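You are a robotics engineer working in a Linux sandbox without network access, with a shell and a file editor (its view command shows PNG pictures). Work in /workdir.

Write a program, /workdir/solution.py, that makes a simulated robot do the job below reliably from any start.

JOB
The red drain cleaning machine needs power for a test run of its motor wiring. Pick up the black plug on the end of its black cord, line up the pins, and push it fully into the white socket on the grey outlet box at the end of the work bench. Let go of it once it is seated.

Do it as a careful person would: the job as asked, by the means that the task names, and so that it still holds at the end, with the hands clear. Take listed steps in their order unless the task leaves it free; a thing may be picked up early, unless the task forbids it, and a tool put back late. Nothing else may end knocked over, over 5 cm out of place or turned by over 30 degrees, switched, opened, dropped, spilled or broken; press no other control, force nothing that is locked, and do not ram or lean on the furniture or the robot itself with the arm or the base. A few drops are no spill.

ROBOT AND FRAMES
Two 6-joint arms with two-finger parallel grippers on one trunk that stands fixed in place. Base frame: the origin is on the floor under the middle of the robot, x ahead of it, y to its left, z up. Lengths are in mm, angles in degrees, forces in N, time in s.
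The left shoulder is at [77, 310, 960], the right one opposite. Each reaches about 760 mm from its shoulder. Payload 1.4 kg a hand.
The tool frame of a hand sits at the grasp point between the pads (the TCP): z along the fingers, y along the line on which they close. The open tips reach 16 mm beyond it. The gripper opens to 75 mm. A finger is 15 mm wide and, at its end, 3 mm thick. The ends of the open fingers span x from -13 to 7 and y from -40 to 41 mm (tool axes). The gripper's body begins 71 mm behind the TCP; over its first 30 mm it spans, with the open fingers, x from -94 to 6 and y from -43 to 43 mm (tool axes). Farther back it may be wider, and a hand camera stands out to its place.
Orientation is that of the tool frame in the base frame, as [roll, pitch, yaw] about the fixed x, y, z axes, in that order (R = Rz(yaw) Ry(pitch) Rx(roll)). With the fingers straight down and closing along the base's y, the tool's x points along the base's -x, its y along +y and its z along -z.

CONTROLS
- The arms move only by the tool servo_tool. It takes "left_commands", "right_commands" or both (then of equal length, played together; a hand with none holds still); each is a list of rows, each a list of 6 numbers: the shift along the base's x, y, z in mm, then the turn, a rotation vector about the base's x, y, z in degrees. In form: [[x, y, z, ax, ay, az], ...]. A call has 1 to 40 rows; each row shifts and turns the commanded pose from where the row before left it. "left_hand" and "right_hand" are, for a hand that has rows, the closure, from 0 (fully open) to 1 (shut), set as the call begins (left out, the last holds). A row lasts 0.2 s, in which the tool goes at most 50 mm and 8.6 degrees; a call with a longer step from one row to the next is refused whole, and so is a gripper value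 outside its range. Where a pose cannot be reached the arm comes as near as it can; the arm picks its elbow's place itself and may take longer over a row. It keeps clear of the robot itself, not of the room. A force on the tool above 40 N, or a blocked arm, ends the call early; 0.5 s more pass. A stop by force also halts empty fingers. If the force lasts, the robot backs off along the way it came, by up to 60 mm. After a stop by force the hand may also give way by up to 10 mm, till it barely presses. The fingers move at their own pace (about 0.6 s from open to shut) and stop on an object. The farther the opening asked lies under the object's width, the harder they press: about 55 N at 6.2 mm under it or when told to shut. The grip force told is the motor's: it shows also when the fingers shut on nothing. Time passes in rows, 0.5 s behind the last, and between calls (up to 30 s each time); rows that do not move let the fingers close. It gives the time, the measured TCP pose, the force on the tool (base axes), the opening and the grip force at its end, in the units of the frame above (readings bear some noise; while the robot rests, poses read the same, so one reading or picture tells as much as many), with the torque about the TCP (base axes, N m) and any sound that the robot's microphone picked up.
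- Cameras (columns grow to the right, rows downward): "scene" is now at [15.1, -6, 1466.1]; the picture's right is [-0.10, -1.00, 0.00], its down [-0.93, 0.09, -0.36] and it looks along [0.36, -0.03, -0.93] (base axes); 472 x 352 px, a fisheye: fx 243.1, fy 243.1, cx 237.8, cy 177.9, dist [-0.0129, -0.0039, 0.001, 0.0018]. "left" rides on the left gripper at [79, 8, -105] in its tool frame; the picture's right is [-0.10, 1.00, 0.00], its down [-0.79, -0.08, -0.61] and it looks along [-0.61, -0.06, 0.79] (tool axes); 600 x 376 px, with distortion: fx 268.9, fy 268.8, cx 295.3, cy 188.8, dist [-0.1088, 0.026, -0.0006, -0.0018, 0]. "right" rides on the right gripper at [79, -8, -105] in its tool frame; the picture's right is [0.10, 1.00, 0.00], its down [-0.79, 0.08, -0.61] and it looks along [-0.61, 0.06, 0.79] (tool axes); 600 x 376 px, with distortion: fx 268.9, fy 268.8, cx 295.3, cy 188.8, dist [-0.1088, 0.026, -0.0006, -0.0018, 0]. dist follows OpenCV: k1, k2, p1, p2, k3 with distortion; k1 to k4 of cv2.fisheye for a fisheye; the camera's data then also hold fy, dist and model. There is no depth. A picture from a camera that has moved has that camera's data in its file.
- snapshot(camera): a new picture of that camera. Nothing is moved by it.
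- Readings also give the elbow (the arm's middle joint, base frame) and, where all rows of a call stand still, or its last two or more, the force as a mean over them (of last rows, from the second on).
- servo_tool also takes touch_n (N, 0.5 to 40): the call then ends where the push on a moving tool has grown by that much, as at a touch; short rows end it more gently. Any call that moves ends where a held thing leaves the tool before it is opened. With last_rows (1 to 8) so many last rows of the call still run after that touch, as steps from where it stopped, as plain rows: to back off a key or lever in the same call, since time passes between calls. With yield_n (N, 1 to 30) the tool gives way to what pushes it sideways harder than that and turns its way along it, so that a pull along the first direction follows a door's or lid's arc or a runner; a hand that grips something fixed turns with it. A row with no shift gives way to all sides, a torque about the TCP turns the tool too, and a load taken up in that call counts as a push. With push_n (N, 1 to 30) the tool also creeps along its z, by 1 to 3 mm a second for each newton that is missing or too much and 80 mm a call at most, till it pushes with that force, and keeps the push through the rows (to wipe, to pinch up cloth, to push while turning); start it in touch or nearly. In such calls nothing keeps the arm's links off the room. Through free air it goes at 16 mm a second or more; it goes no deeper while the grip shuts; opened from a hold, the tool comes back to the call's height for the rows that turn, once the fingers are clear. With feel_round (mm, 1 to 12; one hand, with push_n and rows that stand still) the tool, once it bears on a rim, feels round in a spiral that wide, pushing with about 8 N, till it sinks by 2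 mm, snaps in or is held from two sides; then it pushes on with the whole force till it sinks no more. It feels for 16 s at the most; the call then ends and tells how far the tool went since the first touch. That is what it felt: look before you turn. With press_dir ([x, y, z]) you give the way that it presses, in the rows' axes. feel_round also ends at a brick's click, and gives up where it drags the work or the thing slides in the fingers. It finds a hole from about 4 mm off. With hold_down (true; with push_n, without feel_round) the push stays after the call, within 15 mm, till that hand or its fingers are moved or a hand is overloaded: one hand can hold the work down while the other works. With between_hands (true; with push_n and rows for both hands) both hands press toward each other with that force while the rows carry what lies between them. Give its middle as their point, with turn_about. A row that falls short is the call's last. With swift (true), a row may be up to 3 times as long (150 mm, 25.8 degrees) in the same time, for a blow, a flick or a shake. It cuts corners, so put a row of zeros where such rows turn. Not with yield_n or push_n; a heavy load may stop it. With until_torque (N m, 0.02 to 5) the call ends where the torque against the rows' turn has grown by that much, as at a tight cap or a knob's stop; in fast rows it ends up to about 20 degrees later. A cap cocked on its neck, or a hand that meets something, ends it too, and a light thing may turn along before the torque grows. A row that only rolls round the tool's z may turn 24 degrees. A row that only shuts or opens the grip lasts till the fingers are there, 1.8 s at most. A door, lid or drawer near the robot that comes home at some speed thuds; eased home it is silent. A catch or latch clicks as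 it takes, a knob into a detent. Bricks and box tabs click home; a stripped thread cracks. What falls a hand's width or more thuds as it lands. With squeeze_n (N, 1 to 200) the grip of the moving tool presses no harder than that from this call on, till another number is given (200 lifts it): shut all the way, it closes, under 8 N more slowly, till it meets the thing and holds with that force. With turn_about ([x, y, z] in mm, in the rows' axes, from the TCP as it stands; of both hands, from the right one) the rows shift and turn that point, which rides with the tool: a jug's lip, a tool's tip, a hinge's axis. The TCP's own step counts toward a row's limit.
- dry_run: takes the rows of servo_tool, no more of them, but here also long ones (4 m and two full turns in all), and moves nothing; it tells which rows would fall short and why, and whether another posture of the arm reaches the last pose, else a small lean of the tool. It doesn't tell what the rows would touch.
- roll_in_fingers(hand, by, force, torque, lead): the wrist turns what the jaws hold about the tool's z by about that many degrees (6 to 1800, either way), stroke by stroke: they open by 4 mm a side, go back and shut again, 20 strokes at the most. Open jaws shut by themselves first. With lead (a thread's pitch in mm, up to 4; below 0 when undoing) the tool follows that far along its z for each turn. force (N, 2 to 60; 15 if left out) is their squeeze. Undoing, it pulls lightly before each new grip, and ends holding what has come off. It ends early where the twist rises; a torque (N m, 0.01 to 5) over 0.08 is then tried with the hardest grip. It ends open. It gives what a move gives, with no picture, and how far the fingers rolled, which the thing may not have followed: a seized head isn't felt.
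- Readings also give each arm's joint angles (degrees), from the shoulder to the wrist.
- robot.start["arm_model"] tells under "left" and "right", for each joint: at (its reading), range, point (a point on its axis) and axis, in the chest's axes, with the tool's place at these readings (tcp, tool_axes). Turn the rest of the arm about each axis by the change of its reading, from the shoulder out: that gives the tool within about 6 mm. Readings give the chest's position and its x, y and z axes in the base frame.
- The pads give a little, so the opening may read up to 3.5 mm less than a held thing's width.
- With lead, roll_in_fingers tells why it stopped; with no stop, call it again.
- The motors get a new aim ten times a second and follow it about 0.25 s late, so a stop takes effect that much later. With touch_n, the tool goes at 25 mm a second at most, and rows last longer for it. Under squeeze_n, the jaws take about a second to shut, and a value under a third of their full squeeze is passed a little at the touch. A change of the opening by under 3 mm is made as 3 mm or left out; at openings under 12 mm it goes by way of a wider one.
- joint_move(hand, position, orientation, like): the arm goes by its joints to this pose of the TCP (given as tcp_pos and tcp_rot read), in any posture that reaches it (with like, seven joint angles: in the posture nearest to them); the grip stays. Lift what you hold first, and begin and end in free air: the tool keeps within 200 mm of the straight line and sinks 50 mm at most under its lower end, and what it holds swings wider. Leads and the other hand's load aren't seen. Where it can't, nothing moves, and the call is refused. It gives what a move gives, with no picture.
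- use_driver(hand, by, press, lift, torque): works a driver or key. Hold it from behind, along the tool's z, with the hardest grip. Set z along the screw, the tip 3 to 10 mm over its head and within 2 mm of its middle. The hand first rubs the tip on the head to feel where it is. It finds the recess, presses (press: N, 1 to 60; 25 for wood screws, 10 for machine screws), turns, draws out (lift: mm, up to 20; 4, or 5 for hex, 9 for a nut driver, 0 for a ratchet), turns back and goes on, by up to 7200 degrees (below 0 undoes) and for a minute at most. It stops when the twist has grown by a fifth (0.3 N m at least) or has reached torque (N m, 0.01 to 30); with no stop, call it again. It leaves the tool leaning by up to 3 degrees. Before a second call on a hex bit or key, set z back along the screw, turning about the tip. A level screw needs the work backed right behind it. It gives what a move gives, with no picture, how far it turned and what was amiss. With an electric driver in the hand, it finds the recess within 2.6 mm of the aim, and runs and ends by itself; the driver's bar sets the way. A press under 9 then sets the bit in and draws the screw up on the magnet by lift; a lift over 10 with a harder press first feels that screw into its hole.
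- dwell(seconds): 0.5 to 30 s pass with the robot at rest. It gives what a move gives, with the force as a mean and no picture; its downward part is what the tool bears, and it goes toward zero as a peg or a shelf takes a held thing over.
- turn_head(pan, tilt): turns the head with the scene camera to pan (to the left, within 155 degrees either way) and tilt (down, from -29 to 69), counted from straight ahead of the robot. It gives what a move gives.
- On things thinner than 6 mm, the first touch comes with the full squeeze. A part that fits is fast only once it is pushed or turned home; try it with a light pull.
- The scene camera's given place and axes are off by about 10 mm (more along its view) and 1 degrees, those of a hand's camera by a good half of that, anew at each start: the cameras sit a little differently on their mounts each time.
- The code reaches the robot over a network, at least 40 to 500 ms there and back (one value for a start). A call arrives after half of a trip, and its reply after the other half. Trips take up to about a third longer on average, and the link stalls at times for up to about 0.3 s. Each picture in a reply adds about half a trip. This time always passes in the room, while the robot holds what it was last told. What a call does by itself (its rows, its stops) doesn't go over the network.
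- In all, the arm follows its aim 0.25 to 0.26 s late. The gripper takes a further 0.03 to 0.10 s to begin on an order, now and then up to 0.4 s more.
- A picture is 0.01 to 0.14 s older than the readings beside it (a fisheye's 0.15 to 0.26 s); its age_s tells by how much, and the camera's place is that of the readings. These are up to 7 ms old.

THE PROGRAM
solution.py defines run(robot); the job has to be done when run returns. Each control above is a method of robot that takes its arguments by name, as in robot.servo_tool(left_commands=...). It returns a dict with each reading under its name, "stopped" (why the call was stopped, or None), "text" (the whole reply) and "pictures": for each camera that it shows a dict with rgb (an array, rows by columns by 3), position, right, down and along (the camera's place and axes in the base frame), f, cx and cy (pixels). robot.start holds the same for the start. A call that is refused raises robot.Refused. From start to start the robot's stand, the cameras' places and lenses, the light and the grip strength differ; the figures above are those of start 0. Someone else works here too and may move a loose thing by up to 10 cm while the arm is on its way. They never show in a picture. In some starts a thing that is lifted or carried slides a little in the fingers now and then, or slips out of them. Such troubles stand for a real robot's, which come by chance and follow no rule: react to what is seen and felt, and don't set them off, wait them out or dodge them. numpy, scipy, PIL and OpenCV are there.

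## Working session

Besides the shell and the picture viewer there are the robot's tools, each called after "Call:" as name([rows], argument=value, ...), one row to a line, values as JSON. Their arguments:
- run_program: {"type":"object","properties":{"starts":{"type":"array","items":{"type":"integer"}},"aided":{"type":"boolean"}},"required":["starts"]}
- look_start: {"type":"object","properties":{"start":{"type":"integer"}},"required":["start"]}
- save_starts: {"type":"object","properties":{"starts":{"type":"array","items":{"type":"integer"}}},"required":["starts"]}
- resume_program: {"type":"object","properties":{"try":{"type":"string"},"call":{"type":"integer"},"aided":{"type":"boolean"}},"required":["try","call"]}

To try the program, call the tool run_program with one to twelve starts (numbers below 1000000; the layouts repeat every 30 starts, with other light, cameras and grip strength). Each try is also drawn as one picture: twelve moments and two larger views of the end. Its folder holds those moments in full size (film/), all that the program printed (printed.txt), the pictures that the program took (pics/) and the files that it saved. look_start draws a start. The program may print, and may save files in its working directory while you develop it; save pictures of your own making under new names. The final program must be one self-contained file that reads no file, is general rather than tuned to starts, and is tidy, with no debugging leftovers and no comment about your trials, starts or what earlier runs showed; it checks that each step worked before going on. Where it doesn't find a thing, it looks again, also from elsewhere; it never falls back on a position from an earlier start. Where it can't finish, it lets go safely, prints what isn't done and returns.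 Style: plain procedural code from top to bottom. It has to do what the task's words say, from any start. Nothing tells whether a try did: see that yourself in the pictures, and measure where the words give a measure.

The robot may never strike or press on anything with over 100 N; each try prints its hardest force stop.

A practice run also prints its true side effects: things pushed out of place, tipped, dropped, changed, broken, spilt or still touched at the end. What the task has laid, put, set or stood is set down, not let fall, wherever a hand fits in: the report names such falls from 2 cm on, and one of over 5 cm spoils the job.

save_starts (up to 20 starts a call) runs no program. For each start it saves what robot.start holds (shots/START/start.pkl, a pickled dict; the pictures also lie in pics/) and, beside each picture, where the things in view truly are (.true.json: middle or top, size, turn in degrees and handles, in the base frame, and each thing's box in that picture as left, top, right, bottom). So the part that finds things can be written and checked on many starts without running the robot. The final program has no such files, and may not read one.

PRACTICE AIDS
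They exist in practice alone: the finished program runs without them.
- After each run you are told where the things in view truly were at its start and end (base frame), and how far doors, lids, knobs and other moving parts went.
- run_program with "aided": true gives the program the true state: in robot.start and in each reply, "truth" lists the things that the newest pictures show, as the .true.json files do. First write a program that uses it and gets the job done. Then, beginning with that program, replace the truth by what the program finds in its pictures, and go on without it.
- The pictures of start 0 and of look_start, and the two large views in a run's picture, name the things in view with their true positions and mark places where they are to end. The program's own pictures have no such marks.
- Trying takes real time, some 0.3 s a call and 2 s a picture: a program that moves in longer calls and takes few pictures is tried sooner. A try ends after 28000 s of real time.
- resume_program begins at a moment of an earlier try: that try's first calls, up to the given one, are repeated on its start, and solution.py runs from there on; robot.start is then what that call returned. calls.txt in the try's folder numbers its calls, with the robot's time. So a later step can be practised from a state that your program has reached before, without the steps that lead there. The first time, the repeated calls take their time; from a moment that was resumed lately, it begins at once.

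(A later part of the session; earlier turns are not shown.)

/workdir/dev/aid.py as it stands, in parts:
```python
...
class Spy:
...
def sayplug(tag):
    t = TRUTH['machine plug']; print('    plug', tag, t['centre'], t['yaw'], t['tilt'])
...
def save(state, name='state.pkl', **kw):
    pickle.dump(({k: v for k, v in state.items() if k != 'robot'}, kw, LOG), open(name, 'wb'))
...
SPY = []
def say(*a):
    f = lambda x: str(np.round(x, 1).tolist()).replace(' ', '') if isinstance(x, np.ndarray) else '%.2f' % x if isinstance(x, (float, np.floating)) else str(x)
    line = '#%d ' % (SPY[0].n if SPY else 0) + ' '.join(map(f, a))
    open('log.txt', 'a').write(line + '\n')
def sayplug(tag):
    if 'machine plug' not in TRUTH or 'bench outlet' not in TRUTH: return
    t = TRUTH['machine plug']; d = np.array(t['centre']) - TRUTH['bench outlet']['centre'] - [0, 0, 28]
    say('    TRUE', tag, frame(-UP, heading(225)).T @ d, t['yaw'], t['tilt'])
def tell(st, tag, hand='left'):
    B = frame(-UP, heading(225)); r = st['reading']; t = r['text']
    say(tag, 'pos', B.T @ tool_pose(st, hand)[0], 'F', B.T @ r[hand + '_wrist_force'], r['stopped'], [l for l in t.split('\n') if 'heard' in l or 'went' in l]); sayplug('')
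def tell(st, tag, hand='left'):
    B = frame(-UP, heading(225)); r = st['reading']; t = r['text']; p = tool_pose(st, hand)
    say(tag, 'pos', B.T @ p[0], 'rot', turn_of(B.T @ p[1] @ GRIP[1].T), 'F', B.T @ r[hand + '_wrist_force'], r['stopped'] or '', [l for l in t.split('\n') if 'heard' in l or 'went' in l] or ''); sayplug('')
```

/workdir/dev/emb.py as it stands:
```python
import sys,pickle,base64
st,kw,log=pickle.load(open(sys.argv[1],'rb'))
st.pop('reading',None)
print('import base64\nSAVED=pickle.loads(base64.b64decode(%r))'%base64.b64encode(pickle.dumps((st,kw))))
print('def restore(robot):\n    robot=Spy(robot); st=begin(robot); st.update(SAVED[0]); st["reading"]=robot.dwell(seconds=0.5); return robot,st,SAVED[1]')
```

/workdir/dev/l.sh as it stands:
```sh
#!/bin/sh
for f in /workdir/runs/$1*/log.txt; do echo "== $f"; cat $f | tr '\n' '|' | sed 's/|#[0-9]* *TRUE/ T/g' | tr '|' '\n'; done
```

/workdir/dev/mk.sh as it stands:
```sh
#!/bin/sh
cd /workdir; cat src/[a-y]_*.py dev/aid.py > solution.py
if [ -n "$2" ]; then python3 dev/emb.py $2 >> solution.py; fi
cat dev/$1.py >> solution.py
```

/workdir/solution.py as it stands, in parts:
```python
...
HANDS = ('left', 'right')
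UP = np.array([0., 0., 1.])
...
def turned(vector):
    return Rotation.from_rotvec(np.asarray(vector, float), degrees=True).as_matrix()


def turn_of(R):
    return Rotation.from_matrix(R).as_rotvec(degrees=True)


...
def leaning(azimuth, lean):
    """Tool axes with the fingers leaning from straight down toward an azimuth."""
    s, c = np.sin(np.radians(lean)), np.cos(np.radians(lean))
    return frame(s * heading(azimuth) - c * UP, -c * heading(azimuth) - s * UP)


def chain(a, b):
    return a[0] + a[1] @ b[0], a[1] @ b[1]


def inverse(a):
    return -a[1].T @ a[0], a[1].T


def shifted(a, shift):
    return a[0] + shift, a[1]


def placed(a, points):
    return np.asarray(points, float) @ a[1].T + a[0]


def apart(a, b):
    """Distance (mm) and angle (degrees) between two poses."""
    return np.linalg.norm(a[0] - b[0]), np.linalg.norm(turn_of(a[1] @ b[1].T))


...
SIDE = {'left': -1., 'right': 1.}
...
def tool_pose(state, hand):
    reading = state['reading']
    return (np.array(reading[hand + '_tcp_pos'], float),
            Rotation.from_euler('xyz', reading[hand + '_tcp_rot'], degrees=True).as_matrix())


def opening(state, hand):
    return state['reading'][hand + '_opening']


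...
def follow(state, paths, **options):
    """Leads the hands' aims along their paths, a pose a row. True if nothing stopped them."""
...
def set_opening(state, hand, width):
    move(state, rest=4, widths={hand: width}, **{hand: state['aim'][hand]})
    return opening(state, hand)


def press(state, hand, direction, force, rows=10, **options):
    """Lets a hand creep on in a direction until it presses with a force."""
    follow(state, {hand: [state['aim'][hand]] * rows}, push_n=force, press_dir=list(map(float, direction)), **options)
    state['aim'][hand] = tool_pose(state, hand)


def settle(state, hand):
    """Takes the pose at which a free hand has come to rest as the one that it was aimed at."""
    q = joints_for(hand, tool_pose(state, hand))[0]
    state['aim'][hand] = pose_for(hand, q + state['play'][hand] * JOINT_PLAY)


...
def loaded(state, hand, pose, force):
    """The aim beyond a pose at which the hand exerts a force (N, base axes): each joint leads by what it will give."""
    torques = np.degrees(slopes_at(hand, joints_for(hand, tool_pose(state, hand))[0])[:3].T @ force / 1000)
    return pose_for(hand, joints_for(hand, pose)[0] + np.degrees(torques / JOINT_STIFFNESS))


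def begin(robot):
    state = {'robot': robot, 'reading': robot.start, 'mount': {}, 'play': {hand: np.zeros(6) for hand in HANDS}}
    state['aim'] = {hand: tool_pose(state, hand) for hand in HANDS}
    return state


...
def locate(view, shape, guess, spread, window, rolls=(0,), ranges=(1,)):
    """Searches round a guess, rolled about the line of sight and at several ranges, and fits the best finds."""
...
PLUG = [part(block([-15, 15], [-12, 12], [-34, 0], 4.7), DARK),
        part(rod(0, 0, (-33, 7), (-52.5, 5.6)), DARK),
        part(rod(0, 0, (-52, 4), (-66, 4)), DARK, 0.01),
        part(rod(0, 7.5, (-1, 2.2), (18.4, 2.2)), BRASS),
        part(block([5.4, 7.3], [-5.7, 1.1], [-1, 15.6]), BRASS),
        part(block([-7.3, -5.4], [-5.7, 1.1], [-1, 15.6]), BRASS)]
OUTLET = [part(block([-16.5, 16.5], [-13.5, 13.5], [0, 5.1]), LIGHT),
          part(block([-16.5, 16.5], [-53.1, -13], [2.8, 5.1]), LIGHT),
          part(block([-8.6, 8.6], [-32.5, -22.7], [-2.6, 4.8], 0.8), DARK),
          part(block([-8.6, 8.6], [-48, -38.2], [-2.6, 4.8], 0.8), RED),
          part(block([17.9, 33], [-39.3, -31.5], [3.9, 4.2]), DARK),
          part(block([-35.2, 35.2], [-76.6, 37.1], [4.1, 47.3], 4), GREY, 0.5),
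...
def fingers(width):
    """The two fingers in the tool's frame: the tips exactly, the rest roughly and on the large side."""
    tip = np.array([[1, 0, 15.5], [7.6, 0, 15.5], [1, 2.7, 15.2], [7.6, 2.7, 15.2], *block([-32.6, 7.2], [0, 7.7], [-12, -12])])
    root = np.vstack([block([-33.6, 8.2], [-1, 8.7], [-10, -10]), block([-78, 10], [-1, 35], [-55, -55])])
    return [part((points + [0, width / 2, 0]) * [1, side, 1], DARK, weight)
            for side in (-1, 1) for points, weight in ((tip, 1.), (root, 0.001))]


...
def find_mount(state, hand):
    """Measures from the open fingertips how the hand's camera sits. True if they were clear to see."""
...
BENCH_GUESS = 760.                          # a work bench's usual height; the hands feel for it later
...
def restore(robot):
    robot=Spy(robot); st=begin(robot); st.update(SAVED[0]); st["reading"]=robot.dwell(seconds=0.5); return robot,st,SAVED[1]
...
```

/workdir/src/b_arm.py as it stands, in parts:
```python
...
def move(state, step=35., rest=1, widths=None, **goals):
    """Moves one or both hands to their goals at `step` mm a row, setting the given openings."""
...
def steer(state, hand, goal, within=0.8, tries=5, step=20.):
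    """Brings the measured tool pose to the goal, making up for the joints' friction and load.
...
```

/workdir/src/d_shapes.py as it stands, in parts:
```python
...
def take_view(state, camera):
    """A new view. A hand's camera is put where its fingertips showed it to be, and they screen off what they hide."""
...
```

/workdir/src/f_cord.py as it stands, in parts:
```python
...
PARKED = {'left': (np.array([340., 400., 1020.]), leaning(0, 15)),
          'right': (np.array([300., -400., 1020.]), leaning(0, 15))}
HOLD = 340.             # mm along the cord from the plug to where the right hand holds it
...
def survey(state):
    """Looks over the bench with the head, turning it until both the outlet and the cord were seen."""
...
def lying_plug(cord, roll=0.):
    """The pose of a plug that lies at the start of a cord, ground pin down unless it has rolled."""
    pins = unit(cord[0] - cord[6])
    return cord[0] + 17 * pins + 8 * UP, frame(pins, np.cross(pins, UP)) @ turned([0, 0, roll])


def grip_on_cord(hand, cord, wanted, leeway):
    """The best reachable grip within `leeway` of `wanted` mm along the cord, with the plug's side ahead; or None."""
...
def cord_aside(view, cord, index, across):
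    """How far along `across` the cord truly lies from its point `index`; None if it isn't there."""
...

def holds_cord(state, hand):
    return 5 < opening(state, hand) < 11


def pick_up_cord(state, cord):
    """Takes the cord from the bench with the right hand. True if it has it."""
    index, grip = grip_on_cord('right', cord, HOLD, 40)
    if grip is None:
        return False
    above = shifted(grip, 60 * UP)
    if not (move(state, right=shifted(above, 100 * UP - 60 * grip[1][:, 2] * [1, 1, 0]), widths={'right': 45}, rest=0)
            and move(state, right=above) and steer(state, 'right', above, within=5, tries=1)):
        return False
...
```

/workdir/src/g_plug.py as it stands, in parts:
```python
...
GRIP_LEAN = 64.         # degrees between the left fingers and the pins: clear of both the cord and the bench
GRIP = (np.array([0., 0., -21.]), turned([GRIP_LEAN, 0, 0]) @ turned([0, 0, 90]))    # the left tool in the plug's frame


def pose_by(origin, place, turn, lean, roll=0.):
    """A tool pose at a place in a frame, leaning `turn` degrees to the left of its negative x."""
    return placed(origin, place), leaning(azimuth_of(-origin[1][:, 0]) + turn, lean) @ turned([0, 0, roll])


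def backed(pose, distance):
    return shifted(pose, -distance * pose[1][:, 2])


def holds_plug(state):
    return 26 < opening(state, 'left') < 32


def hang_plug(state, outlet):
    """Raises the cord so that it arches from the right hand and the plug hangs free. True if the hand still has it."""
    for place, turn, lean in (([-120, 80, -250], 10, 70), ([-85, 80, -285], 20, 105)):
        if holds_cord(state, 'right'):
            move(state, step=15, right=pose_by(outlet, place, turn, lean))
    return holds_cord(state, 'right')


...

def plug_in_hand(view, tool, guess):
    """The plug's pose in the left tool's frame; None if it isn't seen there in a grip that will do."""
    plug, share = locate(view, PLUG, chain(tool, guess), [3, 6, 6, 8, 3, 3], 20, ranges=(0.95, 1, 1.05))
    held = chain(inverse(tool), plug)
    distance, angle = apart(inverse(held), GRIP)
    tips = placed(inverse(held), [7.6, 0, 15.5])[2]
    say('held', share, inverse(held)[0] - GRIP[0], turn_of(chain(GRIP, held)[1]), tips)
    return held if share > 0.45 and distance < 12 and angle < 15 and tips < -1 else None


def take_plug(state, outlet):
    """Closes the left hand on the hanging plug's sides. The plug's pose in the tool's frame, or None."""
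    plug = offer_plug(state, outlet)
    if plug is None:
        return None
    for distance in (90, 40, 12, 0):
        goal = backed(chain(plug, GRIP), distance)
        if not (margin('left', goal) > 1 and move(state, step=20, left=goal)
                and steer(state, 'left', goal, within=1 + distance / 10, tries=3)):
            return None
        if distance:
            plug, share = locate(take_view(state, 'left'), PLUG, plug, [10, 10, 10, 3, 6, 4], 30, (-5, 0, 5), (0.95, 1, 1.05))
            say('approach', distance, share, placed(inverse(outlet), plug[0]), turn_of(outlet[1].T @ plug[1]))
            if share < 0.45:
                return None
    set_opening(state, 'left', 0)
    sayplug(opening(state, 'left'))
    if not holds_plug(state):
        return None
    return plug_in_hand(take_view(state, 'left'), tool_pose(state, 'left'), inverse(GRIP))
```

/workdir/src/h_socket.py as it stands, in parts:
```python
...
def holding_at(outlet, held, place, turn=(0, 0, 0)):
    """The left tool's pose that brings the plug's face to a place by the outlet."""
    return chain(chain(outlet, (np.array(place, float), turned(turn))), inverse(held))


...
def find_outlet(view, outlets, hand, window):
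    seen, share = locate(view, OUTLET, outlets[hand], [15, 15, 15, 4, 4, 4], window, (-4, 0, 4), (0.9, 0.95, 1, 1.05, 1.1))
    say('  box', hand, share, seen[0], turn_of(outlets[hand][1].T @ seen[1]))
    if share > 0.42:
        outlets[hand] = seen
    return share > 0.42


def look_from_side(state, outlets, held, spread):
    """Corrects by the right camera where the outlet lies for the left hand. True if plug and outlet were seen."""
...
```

```bash
cd /workdir; dev/l.sh 031; python3 - <<'E'
import cv2,numpy as np,glob
fs=sorted(glob.glob('runs/031_start0/pics/*right.png'))[-6:]; print(fs)
ims=[cv2.imread(f) for f in fs]
cv2.imwrite('pics/a.png',np.vstack([np.hstack(ims[:3]),np.hstack(ims[3:])]))
E
```

```text
== /workdir/runs/031_start0/log.txt
#2   box left 0.66 [580.5,-136.5,821.7] [1.8,-0.9,-0.1]
#3 left pos [-330.6,-498.9,-882.8] rot [3.6,-0.5,-5.3] F [-0.6,6.9,-1.0]   T  [-17.0,9.9,-42.0] -130.00 2
#4 ([20, -120, -70], 10, 45, -25) pos [-312.6,-623.2,-873.1] rot [7.3,34.5,-109.4] F [-3.4,-6.8,-3.8]   T  [-17.0,9.9,-42.0] -130.00 2
#4 left pos [-330.6,-498.9,-882.7] rot [3.6,-0.5,-5.3] F [-0.9,7.1,-0.4]   T  [-17.0,9.9,-42.0] -130.00 2
#7 ([20, -110, -70], -5, 45, -25) pos [-309.0,-620.0,-874.5] rot [2.5,33.2,-94.3] F [-0.5,-4.3,-2.6]   T  [-17.0,9.9,-42.0] -130.00 2
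#7 left pos [-330.6,-498.9,-882.5] rot [3.6,-0.5,-5.3] F [-2.9,7.1,-0.1]   T  [-17.0,9.9,-42.0] -130.00 2
#10 ([30, -100, -80], -5, 40, -30) pos [-300.4,-608.8,-881.0] rot [0.5,39.1,-96.5] F [0.3,-3.0,-2.5]   T  [-17.7,10.6,-36.0] -129.00 2
#10 left pos [-331.6,-497.7,-876.7] rot [2.9,-0.3,-5.6] F [-1.1,6.5,0.9]   T  [-17.7,10.6,-36.0] -129.00 2
#13 ([50, -110, -70], 5, 45, -20) pos [-287.2,-613.5,-874.9] rot [2.5,30.9,-101.9] F [1.1,0.7,-0.8]   T  [-17.7,10.6,-36.0] -129.00 2
#13 left pos [-331.6,-497.7,-876.7] rot [3.0,-0.3,-5.6] F [-1.3,6.9,0.0]   T  [-17.7,10.6,-36.0] -129.00 2
#16 ([40, -110, -70], -15, 45, -10) pos [-285.7,-617.4,-869.8] rot [-9.6,20.8,-77.8] F [3.1,-1.4,-1.0]   T  [-17.7,10.6,-36.0] -129.00 2
#16 left pos [-331.4,-497.8,-876.8] rot [3.0,-0.3,-5.6] F [-1.6,4.9,0.3]   T  [-17.7,10.6,-36.0] -129.00 2
#19 ([40, -100, -70], -15, 45, 10) pos [-280.7,-614.9,-870.1] rot [-18.8,7.6,-66.1] F [1.6,-3.1,-3.5]   T  [-17.7,10.6,-36.0] -129.00 2
#19 left pos [-331.2,-497.9,-876.8] rot [3.0,-0.3,-5.6] F [-1.3,4.7,0.4]   T  [-17.7,10.6,-36.0] -129.00 2
['runs/031_start0/pics/054_right.png', 'runs/031_start0/pics/057_right.png', 'runs/031_start0/pics/060_right.png', 'runs/031_start0/pics/063_right.png', 'runs/031_start0/pics/066_right.png', 'runs/031_start0/pics/069_right.png']
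```

View /workdir/pics/a.png

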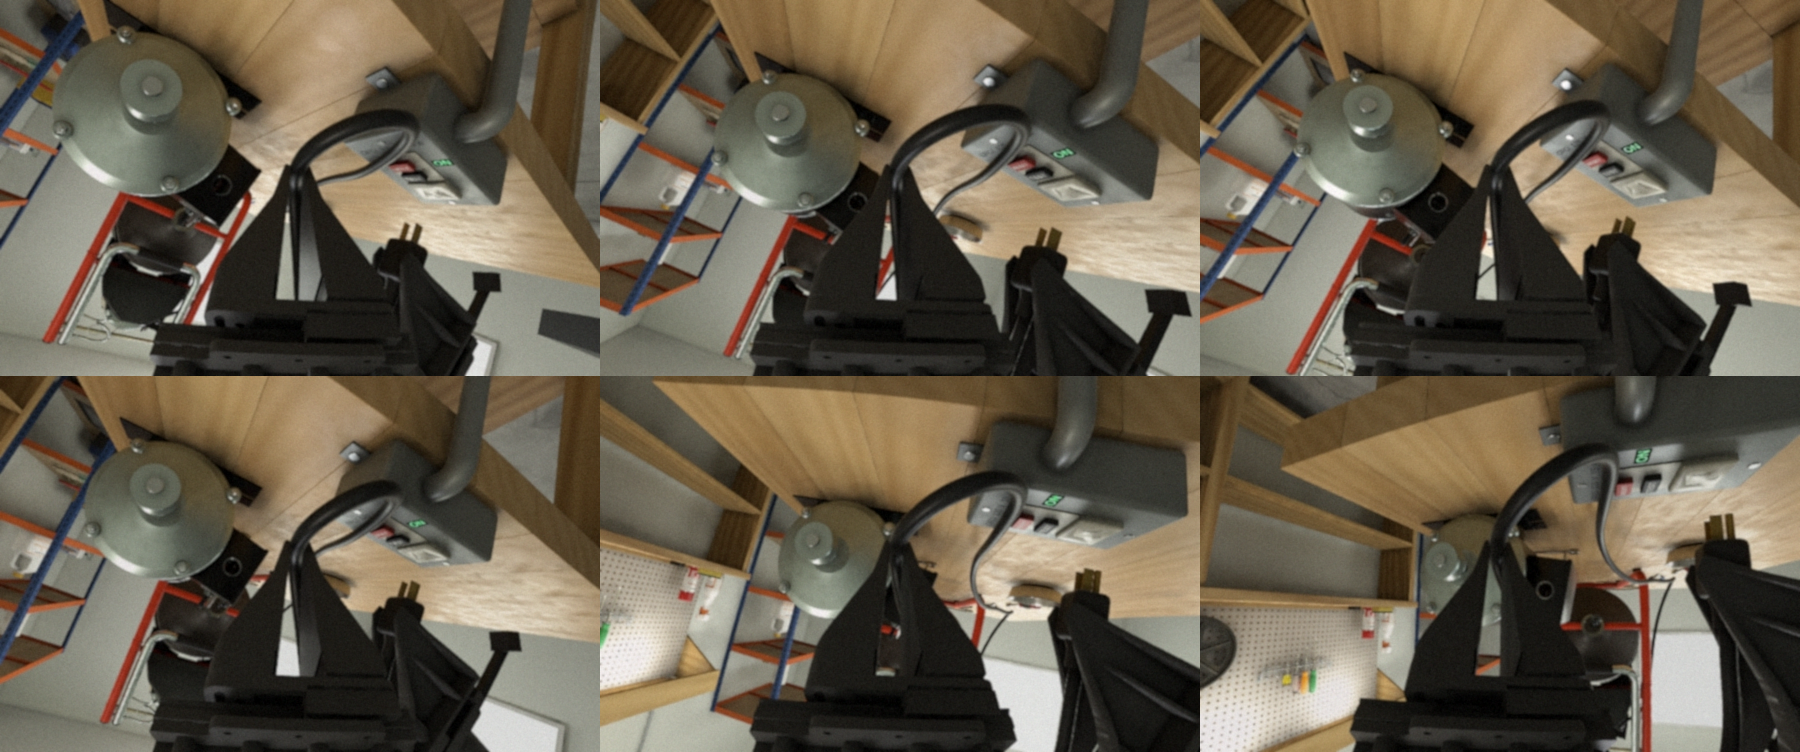

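```bash
cd /workdir; cat > dev/e21.py <<'E'
def run(robot):
    robot, st, kw = restore(robot); SPY.append(robot); held = kw['held']; outlets = kw['outlets']
    move(st, step=12, right=pose_by(outlets['right'], [35,-110,-70], -10, 45, -15))
    find_outlet(take_view(st, 'left'), outlets, 'left', 70)
    for h in (45, 25, 15, 8, 4):
        goal = holding_at(outlets['left'], held, [0, 0, -h])
        if h == 45: move(st, step=10, left=goal)
        steer(st, 'left', goal, within=0.8, tries=3, step=10)
        v = take_view(st, 'left')
        if h == 45: find_outlet(v, outlets, 'left', 30)
        look_from_side(st, outlets, held, [0.7, 6, 1.5, 4, 1, 2]); tell(st, h)
E
dev/mk.sh e21 runs/030_start0/state.pkl
```

```text
(no output)
```

Call:
resume_program(try="030_start0", call=38, aided=true)

```text
start 0: the program ran to its end; ended at 84 s after 28 calls; force stops 0; side effects: mains plug is still touched; mains cord is still touched; picture: runs/032_start0/film.png
truly, at the start (base frame, mm): machine plug middle [641.0, 82.0, 772.0], turned 135.0 degrees; bench outlet middle [585.0, -129.0, 806.0], turned -135.0 degrees; outlet test button middle [605.0, -149.0, 808.0], slid to -0.0 (shut 0.0, open 2.0); outlet reset button middle [616.0, -160.0, 808.0], slid to -0.0 (shut 0.0, open 2.0)
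truly, at the end (base frame, mm): machine plug middle [586.0, -130.0, 838.0], turned -133.0 degrees; bench outlet middle [585.0, -129.0, 806.0], turned -135.0 degrees; outlet test button middle [605.0, -149.0, 808.0], slid to -0.0 (shut 0.0, open 2.0); outlet reset button middle [616.0, -160.0, 808.0], slid to -0.0 (shut 0.0, open 2.0); new motor pulley middle [785.0, -226.0, 835.0], turned to 0.0 degrees (shut 0.0, open 360.0); new motor cord locknut middle [780.0, -106.0, 859.0], turned to 0.0 degrees (shut 0.0, open 3.0); new motor box cover middle [801.0, -52.0, 862.0], turned -135.0 degrees; new motor middle [865.0, -121.0, 838.0], turned -135.0 degrees; new motor hose barb middle [836.0, -27.0, 801.0], turned to -0.0 degrees (shut 0.0, open 3.0); machine cord middle [806.0, 120.0, 905.0]; spanner middle [973.0, 11.0, 764.0], turned -51.0 degrees
truly, parts that move: outlet test button slides from 0 (shut) to 2 (open) mm: -0 at the start, -0 to -0 on the way, -0 at the end; outlet reset button slides from 0 (shut) to 2 (open) mm: -0 at the start, -0 to -0 on the way, -0 at the end; new motor pulley turns from 0 (shut) to 360 (open) degrees: 0 at the start, 0 to 0 on the way, 0 at the end; new motor cord locknut turns from 0 (shut) to 3 (open) degrees: 0 at the start, 0 to 0 on the way, 0 at the end; new motor direction switch turns from -24 (shut) to 24 (open) degrees: -0 at the start, -0 to -0 on the way, -0 at the end; new motor hose barb turns from 0 (shut) to 3 (open) degrees: -0 at the start, -0 to -0 on the way, -0 at the end
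```

```bash
cd /workdir; dev/l.sh 032; python3 - <<'E'
import cv2,numpy as np,glob
g=lambda im:(255*(im/255.)**0.7).astype(np.uint8)
L=sorted(glob.glob('runs/032_start0/pics/*left.png'))[-5:][1:]; R=sorted(glob.glob('runs/032_start0/pics/*right.png'))[-5:][1:]
a=np.hstack([cv2.resize(g(cv2.imread(f))[60:260,200:400],None,fx=2.2,fy=2.2,interpolation=cv2.INTER_CUBIC) for f in L])
b=np.hstack([cv2.resize(g(cv2.imread(f))[80:280,380:580],None,fx=2.2,fy=2.2,interpolation=cv2.INTER_CUBIC) for f in R])
cv2.imwrite('pics/a.png',np.vstack([a,b]))
E
```

```text
== /workdir/runs/032_start0/log.txt
#3   box left 0.57 [580.4,-136.2,821.8] [2.2,-0.9,-0.3]
#8   box left 0.57 [575.1,-133.6,820.3] [0.1,-0.1,0.2]
#9   box right 0.72 [585.8,-128.8,814.8] [0.6,-2.4,-1.1]
#9   side 0.64 [-2.1,-5.9,-45.0] -> [-2.1,3.6,-46.1] [-0.5,-0.3,0.5] T  [-1.4,2.8,-46.0] -132.00 1
#9 45 pos [-314.5,-505.9,-887.6] rot [4.4,-0.6,-2.7] F [-2.1,7.8,0.0]   T  [-1.4,2.8,-46.0] -132.00 1
#14   box right 0.66 [585.5,-128.9,814.8] [0.0,0.0,-0.1]
#14   side 0.63 [0.9,-1.1,-24.7] -> [0.6,-2.7,-25.9] [1.0,0.1,-0.1] T  [1.4,-2.8,-25.0] -132.00 1
#14 25 pos [-312.0,-511.1,-866.3] rot [5.1,-0.1,-3.2] F [-1.3,4.7,0.8]   T  [1.4,-2.8,-25.0] -132.00 1
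#19   box right 0.63 [585.4,-128.5,814.5] [0.0,-0.1,-0.0]
#19   side 0.85 [0.5,0.9,-14.5] -> [0.3,0.3,-14.9] [2.2,-0.5,-0.9] T  [0.7,0.7,-14.0] -132.00 0
#19 15 pos [-312.1,-507.8,-854.8] rot [5.0,-0.4,-3.1] F [-2.5,-0.4,-0.8]   T  [0.7,0.7,-14.0] -132.00 0
#24   box right 0.61 [585.4,-128.4,814.6] [-0.1,-0.1,0.0]
#24   side 0.83 [-0.3,-1.1,-9.9] -> [-0.5,-1.2,-10.6] [0.6,-0.2,-0.7] T  [-0.0,-1.4,-9.0] -133.00 2
#24 8 pos [-312.9,-510.0,-849.8] rot [3.0,-0.1,-2.3] F [-2.3,1.3,-1.9]   T  [-0.0,-1.4,-9.0] -133.00 2
#28   box right 0.61 [585.4,-128.4,814.6] [-0.0,-0.1,-0.0]
#28   side 0.83 [-0.4,-0.4,-4.7] -> [-0.6,-0.4,-5.1] [0.6,-0.2,-0.6] T  [-0.0,-1.4,-4.0] -133.00 3
#28 4 pos [-312.9,-509.3,-843.8] rot [2.7,-0.0,-1.7] F [-1.7,4.4,-2.6]   T  [-0.0,-1.4,-4.0] -133.00 3
```

View /workdir/pics/a.png

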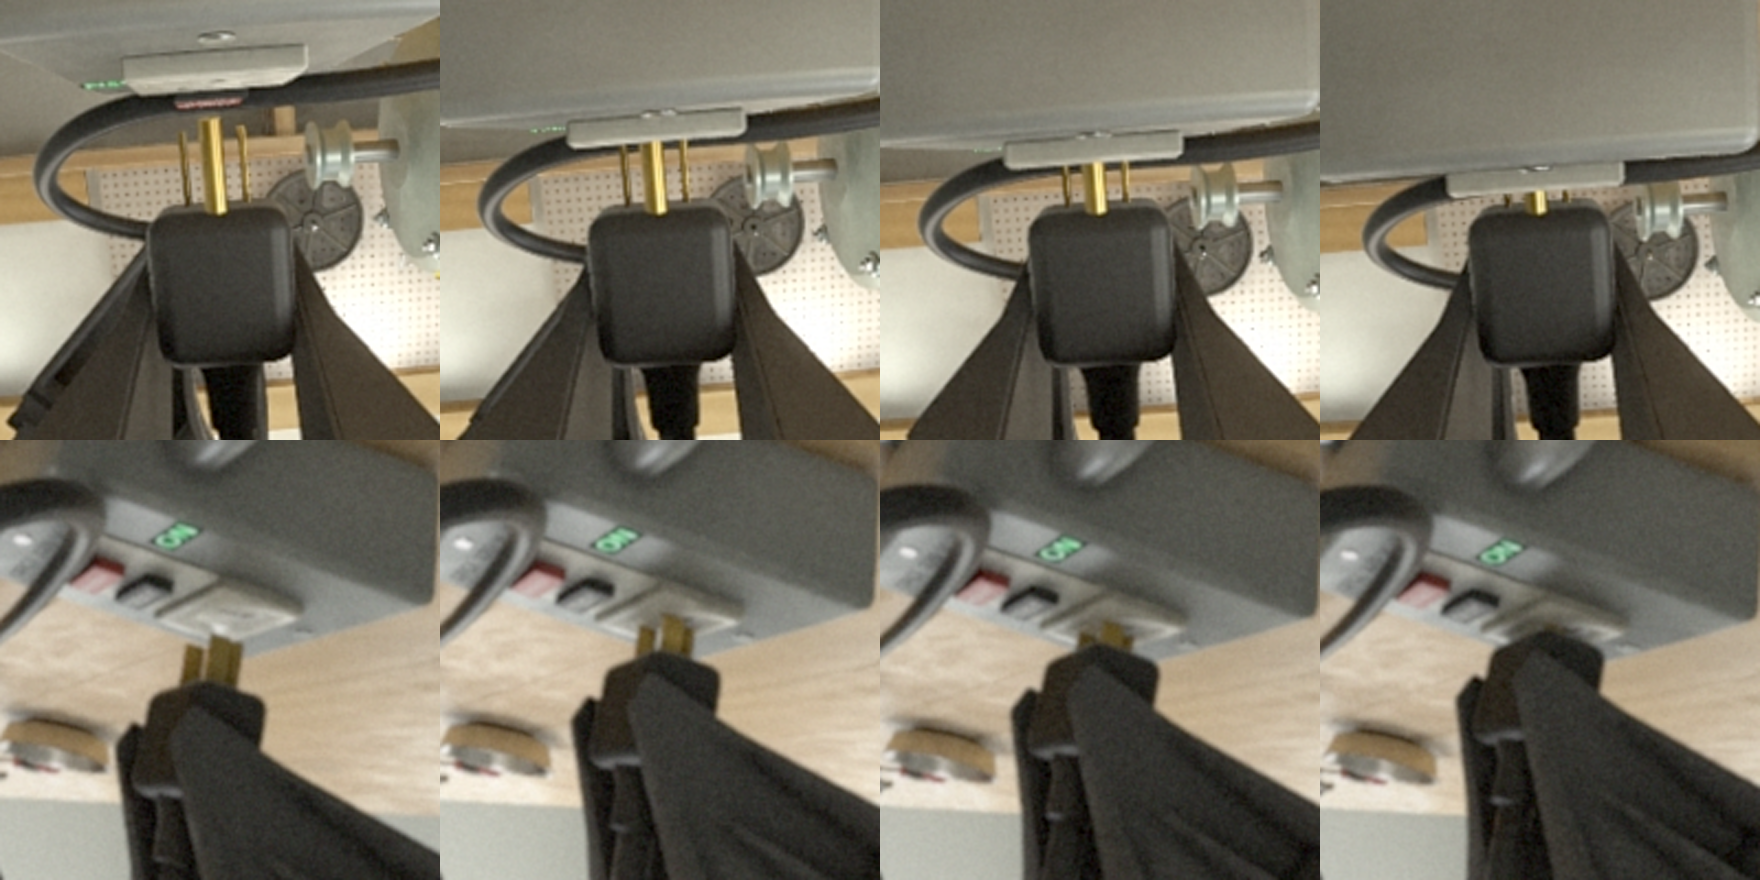

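```bash
cd /workdir; mkdir -p dev/old; cp src/*.py dev/old/
python3 - <<'E'
import re
s=open('src/g_plug.py').read()
a=s.index('def plug_in_hand'); b=s.index('def take_plug')
s=s[:a]+'''def plug_in_hand(view, tool, guess, shape=PLUG, spread=(3, 6, 6, 8, 3, 3)):
    """The plug's pose in the left tool's frame; None if it isn't seen there in a grip that will do."""
    plug, share = locate(view, shape, chain(tool, guess), spread, 20, ranges=(0.95, 1, 1.05))
    held = chain(inverse(tool), plug)
    distance, angle = apart(inverse(held), GRIP)
    tips = placed(inverse(held), [7.6, 0, 15.5])[2]
    say('held', share, inverse(held)[0] - GRIP[0], turn_of(chain(GRIP, held)[1]), tips)
    return held if share > 0.45 and distance < 12 and angle < 15 and tips < -1 else None


'''+s[b:]
s=s.replace('''def hang_plug(state, outlet):
    """Raises the cord so that it arches from the right hand and the plug hangs free. True if the hand still has it."""
    for place, turn, lean in (([-120, 80, -250], 10, 70), ([-85, 80, -285], 20, 105)):
        if holds_cord(state, 'right'):
            move(state, step=15, right=pose_by(outlet, place, turn, lean))
    return holds_cord(state, 'right')
''','''def lead_cord(state, outlet, stages):
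    """Moves the right hand through the stages. False as soon as it has lost the cord."""
    for stage in stages:
        if holds_cord(state):
            move(state, step=15, right=pose_by(outlet, *stage))
    return holds_cord(state)
''')
s=s.replace('''# the left tool in the plug's frame
''','''# the left tool in the plug's frame
HANG = (([-120, 80, -250], 10, 70), ([-85, 80, -285], 20, 105))     # the right hand's way to where the plug hangs free
''')
open('src/g_plug.py','w').write(s)
s=open('src/f_cord.py').read()
s=s.replace('''def holds_cord(state, hand):
    return 5 < opening(state, hand) < 11''','''def holds_cord(state):
    return 5 < opening(state, 'right') < 11''')
s=s.replace("holds_cord(state, 'right')","holds_cord(state)")
a=s.index('def pick_up_cord')
s=s[:a]+'''def raised(grip, height):
    """A pose over a grip on the bench, drawn back a little."""
    return shifted(grip, height * (UP - 0.3 * grip[1][:, 2] * [1, 1, 0]))


def pick_up_cord(state, cord):
    """Takes the cord from the bench with the right hand. The pose in which it took it, or None."""
    index, grip = grip_on_cord('right', cord, HOLD, 40)
    if grip is None:
        return None
    above = shifted(grip, 60 * UP)
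    if not (move(state, right=raised(grip, 160), widths={'right': 45}, rest=0)
            and move(state, right=above) and steer(state, 'right', above, within=5, tries=1)):
        return None

    guess = lying_plug(cord)
    plug, share = locate(take_view(state, 'right'), PLUG, guess, [20, 20, 20, 5, 10, 5], 70, (-5, 0, 5),
                         (0.85, 0.92, 1, 1.08, 1.15))
    shift, height = np.zeros(3), 45.
    if share > 0.55:
        shift, height = placed(plug, [0, 0, -17]) - placed(guess, [0, 0, -17]), 25.
    say('bench plug', share, shift)
    sayplug('')
    cord, near = cord + shift, shifted(grip, shift + height * UP)
    if not (np.linalg.norm(shift) < 35 and move(state, step=15, right=near)
            and steer(state, 'right', near, within=2, tries=2)):
        return None
    aside = cord_aside(take_view(state, 'right'), cord, index, grip[1][:, 1])
    if aside is None or not steer(state, 'right', shifted(near, aside * grip[1][:, 1]), within=3, tries=2):
        return None

    press(state, 'right', -UP, 6, rows=int(height / 2))
    press(state, 'right', -UP, 6, rows=6, right_hand=1.)
    say('cord', opening(state, 'right'))
    sayplug('')
    if not holds_cord(state):
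        return None
    grip = tool_pose(state, 'right')
    move(state, step=15, right=raised(grip, 170))
    settle(state, 'right')
    return grip if holds_cord(state) else None


def let_go_of_cord(state):
    """Opens the right hand and lifts it away."""
    set_opening(state, 'right', 35)
    aim = state['aim']['right']
    if aim[0][2] < BENCH_GUESS + 150:
        move(state, step=15, right=shifted(aim, 70 * UP - 50 * aim[1][:, 2]))


'''
open('src/f_cord.py','w').write(s)
E
cat > src/h_socket.py <<'E'
# ---------------------------------------------------------------- plugging in
# Each arm is a little off from its readings, so `outlets` keeps the outlet's pose as each hand sees it.

# The way to the outlet: the plug's place and turn, and the right hand's place, turn, lean and roll.
# The right hand leads the cord behind the box and ends looking at the socket from the side.
CARRY = ((([-110, 40, -180], [0, 15, 0]), ([-30, -100, -250], 0, 90)),
         (([0, 60, -120], [0, 0, 0]), ([10, -140, -160], 10, 75)),
         (([0, 60, -65], [-8, 0, 0]), ([35, -110, -70], -10, 45, -15)))
LAY_DOWN = (([20, -125, -60], 15, 45, -15), ([-5, -130, 25], 25, 40, -10))      # the right hand, with the cord
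PUSH = (2, 4, 7, 10, 13, 16, 19, 21, 21, 21, 18, 15, 12, 9, 6, 3, 0, 0)         # N, row by row
PIN_LENGTH = 18.


def holding_at(outlet, held, place, turn=(0, 0, 0)):
    """The left tool's pose that brings the plug's face to a place by the outlet."""
    return chain(chain(outlet, (np.array(place, float), turned(turn))), inverse(held))


def plug_by_outlet(state, outlets, held):
    return chain(inverse(outlets['left']), chain(tool_pose(state, 'left'), held))


def carry_plug(state, outlets, held, stages):
    """Moves both hands through the stages. False as soon as the left hand has lost the plug or is stopped."""
    for left, right in stages:
        goals = {'left': holding_at(outlets['left'], held, *left), 'right': pose_by(outlets['right'], *right)}
        if not any(holds_plug(state) and move(state, step=15, **goals) for _ in range(2)):
            return False
    return holds_plug(state)


def find_outlet(view, outlets, hand, window, spread=(15, 15, 15, 4, 4, 4)):
    seen, share = locate(view, OUTLET, outlets[hand], spread, window, (-4, 0, 4), (0.9, 0.95, 1, 1.05, 1.1))
    say('  box', hand, share, placed(inverse(outlets[hand]), seen[0]), turn_of(outlets[hand][1].T @ seen[1]))
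    if share > 0.4:
        outlets[hand] = seen
    return share > 0.4


def look_from_front(state, outlets, held, freedom):
    """Corrects by the left camera where plug and outlet lie. The plug's pose in the tool's frame, or None.

    This camera is poor at distance and at leans toward itself: `freedom` (0 to 1) is how much say it has in those.
    """
    view, tool = take_view(state, 'left'), tool_pose(state, 'left')
    shape = PLUG if plug_by_outlet(state, outlets, held)[0][2] < -PIN_LENGTH else PLUG[:3]
    held = plug_in_hand(view, tool, held, shape, [3, 0.1 + 2 * freedom, 6, 0.1 + 2 * freedom, 3, 0.1 + freedom])
    if held is None or not holds_plug(state):
        return None
    view['screens'] += [(piece, chain(tool, held)) for piece in PLUG[:2]]
    spread = [6, 0.1 + 10 * freedom, 6, 0.05 + 2 * freedom, 2, 0.1 + 2 * freedom]
    return held if find_outlet(view, outlets, 'left', 30, spread) else None


def look_from_side(state, outlets, held, freedom):
    """Corrects by the right camera where the outlet lies for the left hand. True if plug and outlet were seen."""
    plug = plug_by_outlet(state, outlets, held)
    view = take_view(state, 'right')
    own = view['screens']
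    view['screens'] = own + [(piece, chain(outlets['right'], plug)) for piece in PLUG[:2]]
    if not find_outlet(view, outlets, 'right', 50):
        return False
    guess = chain(outlets['right'], plug)
    view['screens'] = own + [(finger, chain(guess, inverse(held))) for finger in fingers(opening(state, 'left'))]
    spread = [0.3, 2 + 6 * freedom, 0.3 + freedom, 0.2 + 4 * freedom, 0.2, 0.1 + 2 * freedom]
    seen, share = locate(view, PLUG if plug[0][2] < -PIN_LENGTH else PLUG[:3], guess, spread, 16)
    say('  side', share, plug[0], turn_of(plug[1]), '->', chain(inverse(outlets['right']), seen)[0], turn_of(outlets['right'][1].T @ seen[1]))
    sayplug('')
    if share > 0.45:
        outlets['left'] = chain(chain(chain(tool_pose(state, 'left'), held), inverse(seen)), outlets['right'])
    return share > 0.45


def lined_up(state, outlets, held, aside, within):
    plug = plug_by_outlet(state, outlets, held)
    return np.linalg.norm(plug[0][:2] - aside) < within and np.linalg.norm(turn_of(plug[1])[:2]) < 2 * within


def line_up(state, outlets, held, aside):
    """Lowers the pins into their holes in steps, looking at each. The plug's pose in the tool's frame, or None."""
    move(state, step=10, left=holding_at(outlets['left'], held, [0, 0, -45]))
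    for height, freedom in ((45, 1), (27, 0.2), (27, 0.2), (27, 0.2), (7, 0), (7, 0), (7, 0), (7, 0)):
        plug = plug_by_outlet(state, outlets, held)
        if abs(plug[0][2] + height) < 5 and freedom < 1 and lined_up(state, outlets, held, aside, 1 + height / 15):
            continue
        steer(state, 'left', holding_at(outlets['left'], held, [*aside, -height]), 0.5 + height / 40, tries=3, step=9)
        held = look_from_front(state, outlets, held, freedom)
        if held is None or not look_from_side(state, outlets, held, freedom):
            return None
    return held


def push_home(state, outlets, held, aside):
    """Sets the plug on the socket, pushes straight down and pulls lightly. True if the plug stays in."""
    steer(state, 'left', holding_at(outlets['left'], held, [*aside, -1]), within=0.6, tries=2, step=5)
    tell(state, 'down')
    if not lined_up(state, outlets, held, aside, 3):
        return False
    follow(state, {'left': [loaded(state, 'left', state['aim']['left'], -force * UP) for force in PUSH]})
    tell(state, 'pushed')
    rest, height = state['aim']['left'], tool_pose(state, 'left')[0][2]
    move(state, step=10, rest=2, left=loaded(state, 'left', rest, 3.5 * UP))
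    tell(state, 'pulled')
    fast = holds_plug(state) and tool_pose(state, 'left')[0][2] < height + 8
    return fast and move(state, step=10, left=rest)


def seat_plug(state, outlets, held):
    """Lines the plug up and pushes it home, trying round the spot if it won't go. True if it is fast."""
    if not find_outlet(take_view(state, 'left'), outlets, 'left', 70):
        return False
    for aside in ((0, 0), (0, 0), (0, 1.8), (0, -1.8), (1.8, 0), (-1.8, 0)):
        held = line_up(state, outlets, held, aside)
        if held is None:
            return False
        if push_home(state, outlets, held, aside):
            return True
    return False


def let_go_of_plug(state):
    """Opens the left hand and draws it straight back."""
    set_opening(state, 'left', 60)
    move(state, step=12, left=shifted(backed(state['aim']['left'], 60), 20 * UP))


def sits_in_socket(state, outlets):
    """Looks with the open left hand, from several places if need be, whether the plug stands flush on the socket."""
    for distance, height in ((60, 25), (70, 50), (100, 35)):
        move(state, step=12, left=shifted(backed(chain(outlets['left'], GRIP), distance), height * UP))
        view = take_view(state, 'left')
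        own = view['screens']
        view['screens'] = own + [(piece, outlets['left']) for piece in PLUG[:2]]
        if find_outlet(view, outlets, 'left', 30, [6, 3, 6, 1, 2, 1]):
            view['screens'] = own
            plug, share = locate(view, PLUG[:3], outlets['left'], [4, 0.5, 4, 0.5, 4, 0.5], 12)
            say('sits', share, placed(inverse(outlets['left']), plug[0]), apart(plug, outlets['left'])[1])
            if share > 0.5 and np.less(apart(plug, outlets['left']), [2.5, 4]).all():
                return True
    return False


E
cat > src/z_run.py <<'E'
# ---------------------------------------------------------------- the job

def park(state):
    move(state, widths={hand: 75 for hand in HANDS}, **PARKED)


def get_ready(state):
    """Parks the hands and measures their cameras, against another background if need be."""
    park(state)
    for hand in HANDS:
        for azimuth, lean in ((0, 35), (-30 * SIDE[hand], 0), (30 * SIDE[hand], 25)):
            if find_mount(state, hand):
                break
            move(state, **{hand: (PARKED[hand][0], leaning(azimuth, lean))})
        else:
            state['mount'][hand] = (np.zeros(3), np.eye(3))


def take_back(state, outlets, held, taken):
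    """Leaves the outlet, and lets the plug hang from the right hand again or else sets it on the bench."""
    if holds_plug(state):
        move(state, step=10, left=shifted(tool_pose(state, 'left'), 40 * UP))
    if carry_plug(state, outlets, held, CARRY[::-1]):
        move(state, step=15, **taken)
        if not holds_cord(state):
            move(state, step=12, left=holding_at(outlets['left'], held, [-140, 70, 15]))
            press(state, 'left', -UP, 3)
        let_go_of_plug(state)
    else:
        let_go_of_plug(state)
        move(state, left=PARKED['left'])
        height = tool_pose(state, 'right')[0][2] - outlets['right'][0][2]
        lead_cord(state, outlets['right'], [right for _, right in CARRY[::-1] if -right[0][2] > height + 20] + [HANG[-1]])


def plug_in(state, outlet):
    """Takes the hanging plug and seats it, starting over while the right hand has the cord. True once it is in."""
    for _ in range(4):
        if not holds_cord(state):
            return False
        held = take_plug(state, outlet)
        if held is None:
            let_go_of_plug(state)
            continue
        outlets, taken = {hand: outlet for hand in HANDS}, dict(state['aim'])
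        if carry_plug(state, outlets, held, CARRY) and seat_plug(state, outlets, held):
            let_go_of_plug(state)
            if sits_in_socket(state, outlets):
                lead_cord(state, outlets['right'], LAY_DOWN)
                let_go_of_cord(state)
                return sits_in_socket(state, outlets)
        say('take back', opening(state, 'left'), opening(state, 'right'))
        take_back(state, outlets, held, taken)
    return False


def do_job(state):
    """What is left undone, or None."""
    get_ready(state)
    undone = None
    for _ in range(5):
        park(state)
        outlet, cord = survey(state)
        if outlet is None or cord is None:
            undone = 'the outlet or the cord was not found'
            continue
        grip = pick_up_cord(state, cord)
        if grip is None:
            undone = 'the cord could not be picked up'
        elif lead_cord(state, outlet, HANG) and plug_in(state, outlet):
            return None
        else:
            undone = 'the plug could not be seated'
            move(state, left=PARKED['left'])
            if lead_cord(state, outlet, HANG[:1]):
                move(state, step=15, right=raised(grip, 170))
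                move(state, step=10, right=shifted(grip, 8 * UP))
        say(undone, opening(state, 'left'), opening(state, 'right'))
        sayplug('')
        let_go_of_cord(state)
    return undone


def run(robot):
    robot = Spy(robot); SPY.append(robot)  # dev
    state = begin(robot)
    undone = do_job(state)
    park(state)
    take_view(state, 'scene'); sayplug('end'); save(state)  # dev
    print('The plug is seated in the socket.' if undone is None else f'The plug is not in the socket: {undone}.')
E
cat > dev/full.sh <<'E'
#!/bin/sh
cd /workdir; cat src/[a-y]_*.py dev/aid.py src/z_run.py > solution.py
E
chmod +x dev/full.sh; dev/full.sh; python3 -m pyflakes solution.py 2>&1 | head; python3 -c "import solution"
```

```text
python3.13: No module named pyflakes
```

Call:
run_program(starts=[0,1,2,7], aided=true)

```text
start 0: the program ran to its end; ended at 339 s after 234 calls; force stops 0; side effects: none; picture: runs/033_start0/film.png
truly, at the start (base frame, mm): machine plug middle [641.0, 82.0, 772.0], turned 135.0 degrees; bench outlet middle [585.0, -129.0, 806.0], turned -135.0 degrees; outlet test button middle [605.0, -149.0, 808.0], slid to -0.0 (shut 0.0, open 2.0); outlet reset button middle [616.0, -160.0, 808.0], slid to -0.0 (shut 0.0, open 2.0)
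truly, at the end (base frame, mm): machine plug middle [569.0, 183.0, 777.0], turned -140.0 degrees; bench outlet middle [585.0, -129.0, 806.0], turned -135.0 degrees; outlet test button middle [605.0, -149.0, 808.0], slid to -0.0 (shut 0.0, open 2.0)
truly, parts that move: outlet test button slides from 0 (shut) to 2 (open) mm: -0 at the start, -0 to -0 on the way, -0 at the end; outlet reset button slides from 0 (shut) to 2 (open) mm: -0 at the start, -0 to -0 on the way, -0 at the end; new motor pulley turns from 0 (shut) to 360 (open) degrees: 0 at the start, 0 to 0 on the way, 0 at the end; new motor hose barb turns from 0 (shut) to 3 (open) degrees: -0 at the start, -0 to -0 on the way, -0 at the end; new motor cord locknut turns from 0 (shut) to 3 (open) degrees: 0 at the start, 0 to 0 on the way, 0 at the end; new motor reset button slides from 0 (shut) to 3 (open) mm: -0 at the start, -0 to -0 on the way, -0 at the end; new motor direction switch turns from -24 (shut) to 24 (open) degrees: -0 at the start, -0 to -0 on the way, -0 at the end
The plug is not in the socket: the cord could not be picked up.

start 1: the program ran to its end; ended at 225 s after 144 calls; force stops 0; side effects: none; picture: runs/033_start1/film.png
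truly, at the start (base frame, mm): machine plug middle [535.0, 117.0, 772.0], turned 135.0 degrees; bench outlet middle [479.0, -94.0, 806.0], turned -135.0 degrees; outlet test button middle [499.0, -114.0, 808.0], slid to -0.0 (shut 0.0, open 2.0); outlet reset button middle [510.0, -125.0, 808.0], slid to -0.0 (shut 0.0, open 2.0); new motor box cover middle [695.0, -17.0, 862.0], turned -135.0 degrees
truly, at the end (base frame, mm): machine plug middle [409.0, 140.0, 774.0], turned -159.0 degrees; bench outlet middle [479.0, -94.0, 806.0], turned -135.0 degrees; machine cord middle [653.0, 261.0, 852.0]; outlet reset button middle [510.0, -125.0, 808.0], slid to -0.0 (shut 0.0, open 2.0); outlet test button middle [499.0, -114.0, 808.0], slid to -0.0 (shut 0.0, open 2.0); steel parts dish middle [680.0, 305.0, 777.0], turned -149.0 degrees
truly, parts that move: outlet test button slides from 0 (shut) to 2 (open) mm: -0 at the start, -0 to -0 on the way, -0 at the end; outlet reset button slides from 0 (shut) to 2 (open) mm: -0 at the start, -0 to -0 on the way, -0 at the end; new motor pulley turns from 0 (shut) to 360 (open) degrees: 0 at the start, 0 to 0 on the way, 0 at the end; new motor hose barb turns from 0 (shut) to 3 (open) degrees: -0 at the start, -0 to -0 on the way, -0 at the end; new motor reset button slides from 0 (shut) to 3 (open) mm: -0 at the start, -0 to -0 on the way, -0 at the end; new motor direction switch turns from -24 (shut) to 24 (open) degrees: -0 at the start, -0 to -0 on the way, -0 at the end; new motor cord locknut turns from 0 (shut) to 3 (open) degrees: 0 at the start, 0 to 0 on the way, 0 at the end
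The plug is not in the socket: the cord could not be picked up.

start 2: the program ran to its end; ended at 97 s after 49 calls; force stops 0; side effects: none; picture: runs/033_start2/film.png
truly, at the start (base frame, mm): machine plug middle [570.0, 82.0, 772.0], turned 135.0 degrees; bench outlet middle [514.0, -129.0, 806.0], turned -135.0 degrees; outlet test button middle [534.0, -149.0, 808.0], slid to -0.0 (shut 0.0, open 2.0); outlet reset button middle [545.0, -160.0, 808.0], slid to -0.0 (shut 0.0, open 2.0)
truly, at the end (base frame, mm): machine plug middle [570.0, 82.0, 772.0], turned 135.0 degrees; bench outlet middle [514.0, -129.0, 806.0], turned -135.0 degrees; outlet reset button middle [545.0, -160.0, 808.0], slid to -0.0 (shut 0.0, open 2.0); outlet test button middle [534.0, -149.0, 808.0], slid to -0.0 (shut 0.0, open 2.0)
truly, parts that move: outlet test button slides from 0 (shut) to 2 (open) mm: -0 at the start, -0 to -0 on the way, -0 at the end; outlet reset button slides from 0 (shut) to 2 (open) mm: -0 at the start, -0 to -0 on the way, -0 at the end; new motor pulley turns from 0 (shut) to 360 (open) degrees: 0 at the start, 0 to 0 on the way, 0 at the end; new motor hose barb turns from 0 (shut) to 3 (open) degrees: -0 at the start, -0 to -0 on the way, -0 at the end
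The plug is not in the socket: the cord could not be picked up.

start 7: the program ran to its end; ended at 91 s after 46 calls; force stops 0; side effects: none; picture: runs/033_start7/film.png
truly, at the start (base frame, mm): machine plug middle [605.0, 118.0, 772.0], turned 135.0 degrees; bench outlet middle [549.0, -94.0, 806.0], turned -135.0 degrees; outlet test button middle [569.0, -114.0, 808.0], slid to -0.0 (shut 0.0, open 2.0); outlet reset button middle [581.0, -125.0, 808.0], slid to -0.0 (shut 0.0, open 2.0)
truly, at the end (base frame, mm): machine plug middle [605.0, 118.0, 772.0], turned 135.0 degrees; bench outlet middle [549.0, -94.0, 806.0], turned -135.0 degrees; outlet reset button middle [581.0, -125.0, 808.0], slid to -0.0 (shut 0.0, open 2.0); outlet test button middle [569.0, -114.0, 808.0], slid to -0.0 (shut 0.0, open 2.0)
truly, parts that move: outlet test button slides from 0 (shut) to 2 (open) mm: -0 at the start, -0 to -0 on the way, -0 at the end; outlet reset button slides from 0 (shut) to 2 (open) mm: -0 at the start, -0 to -0 on the way, -0 at the end; new motor pulley turns from 0 (shut) to 360 (open) degrees: 0 at the start, 0 to 0 on the way, 0 at the end
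The plug is not in the socket: the cord could not be picked up.
```

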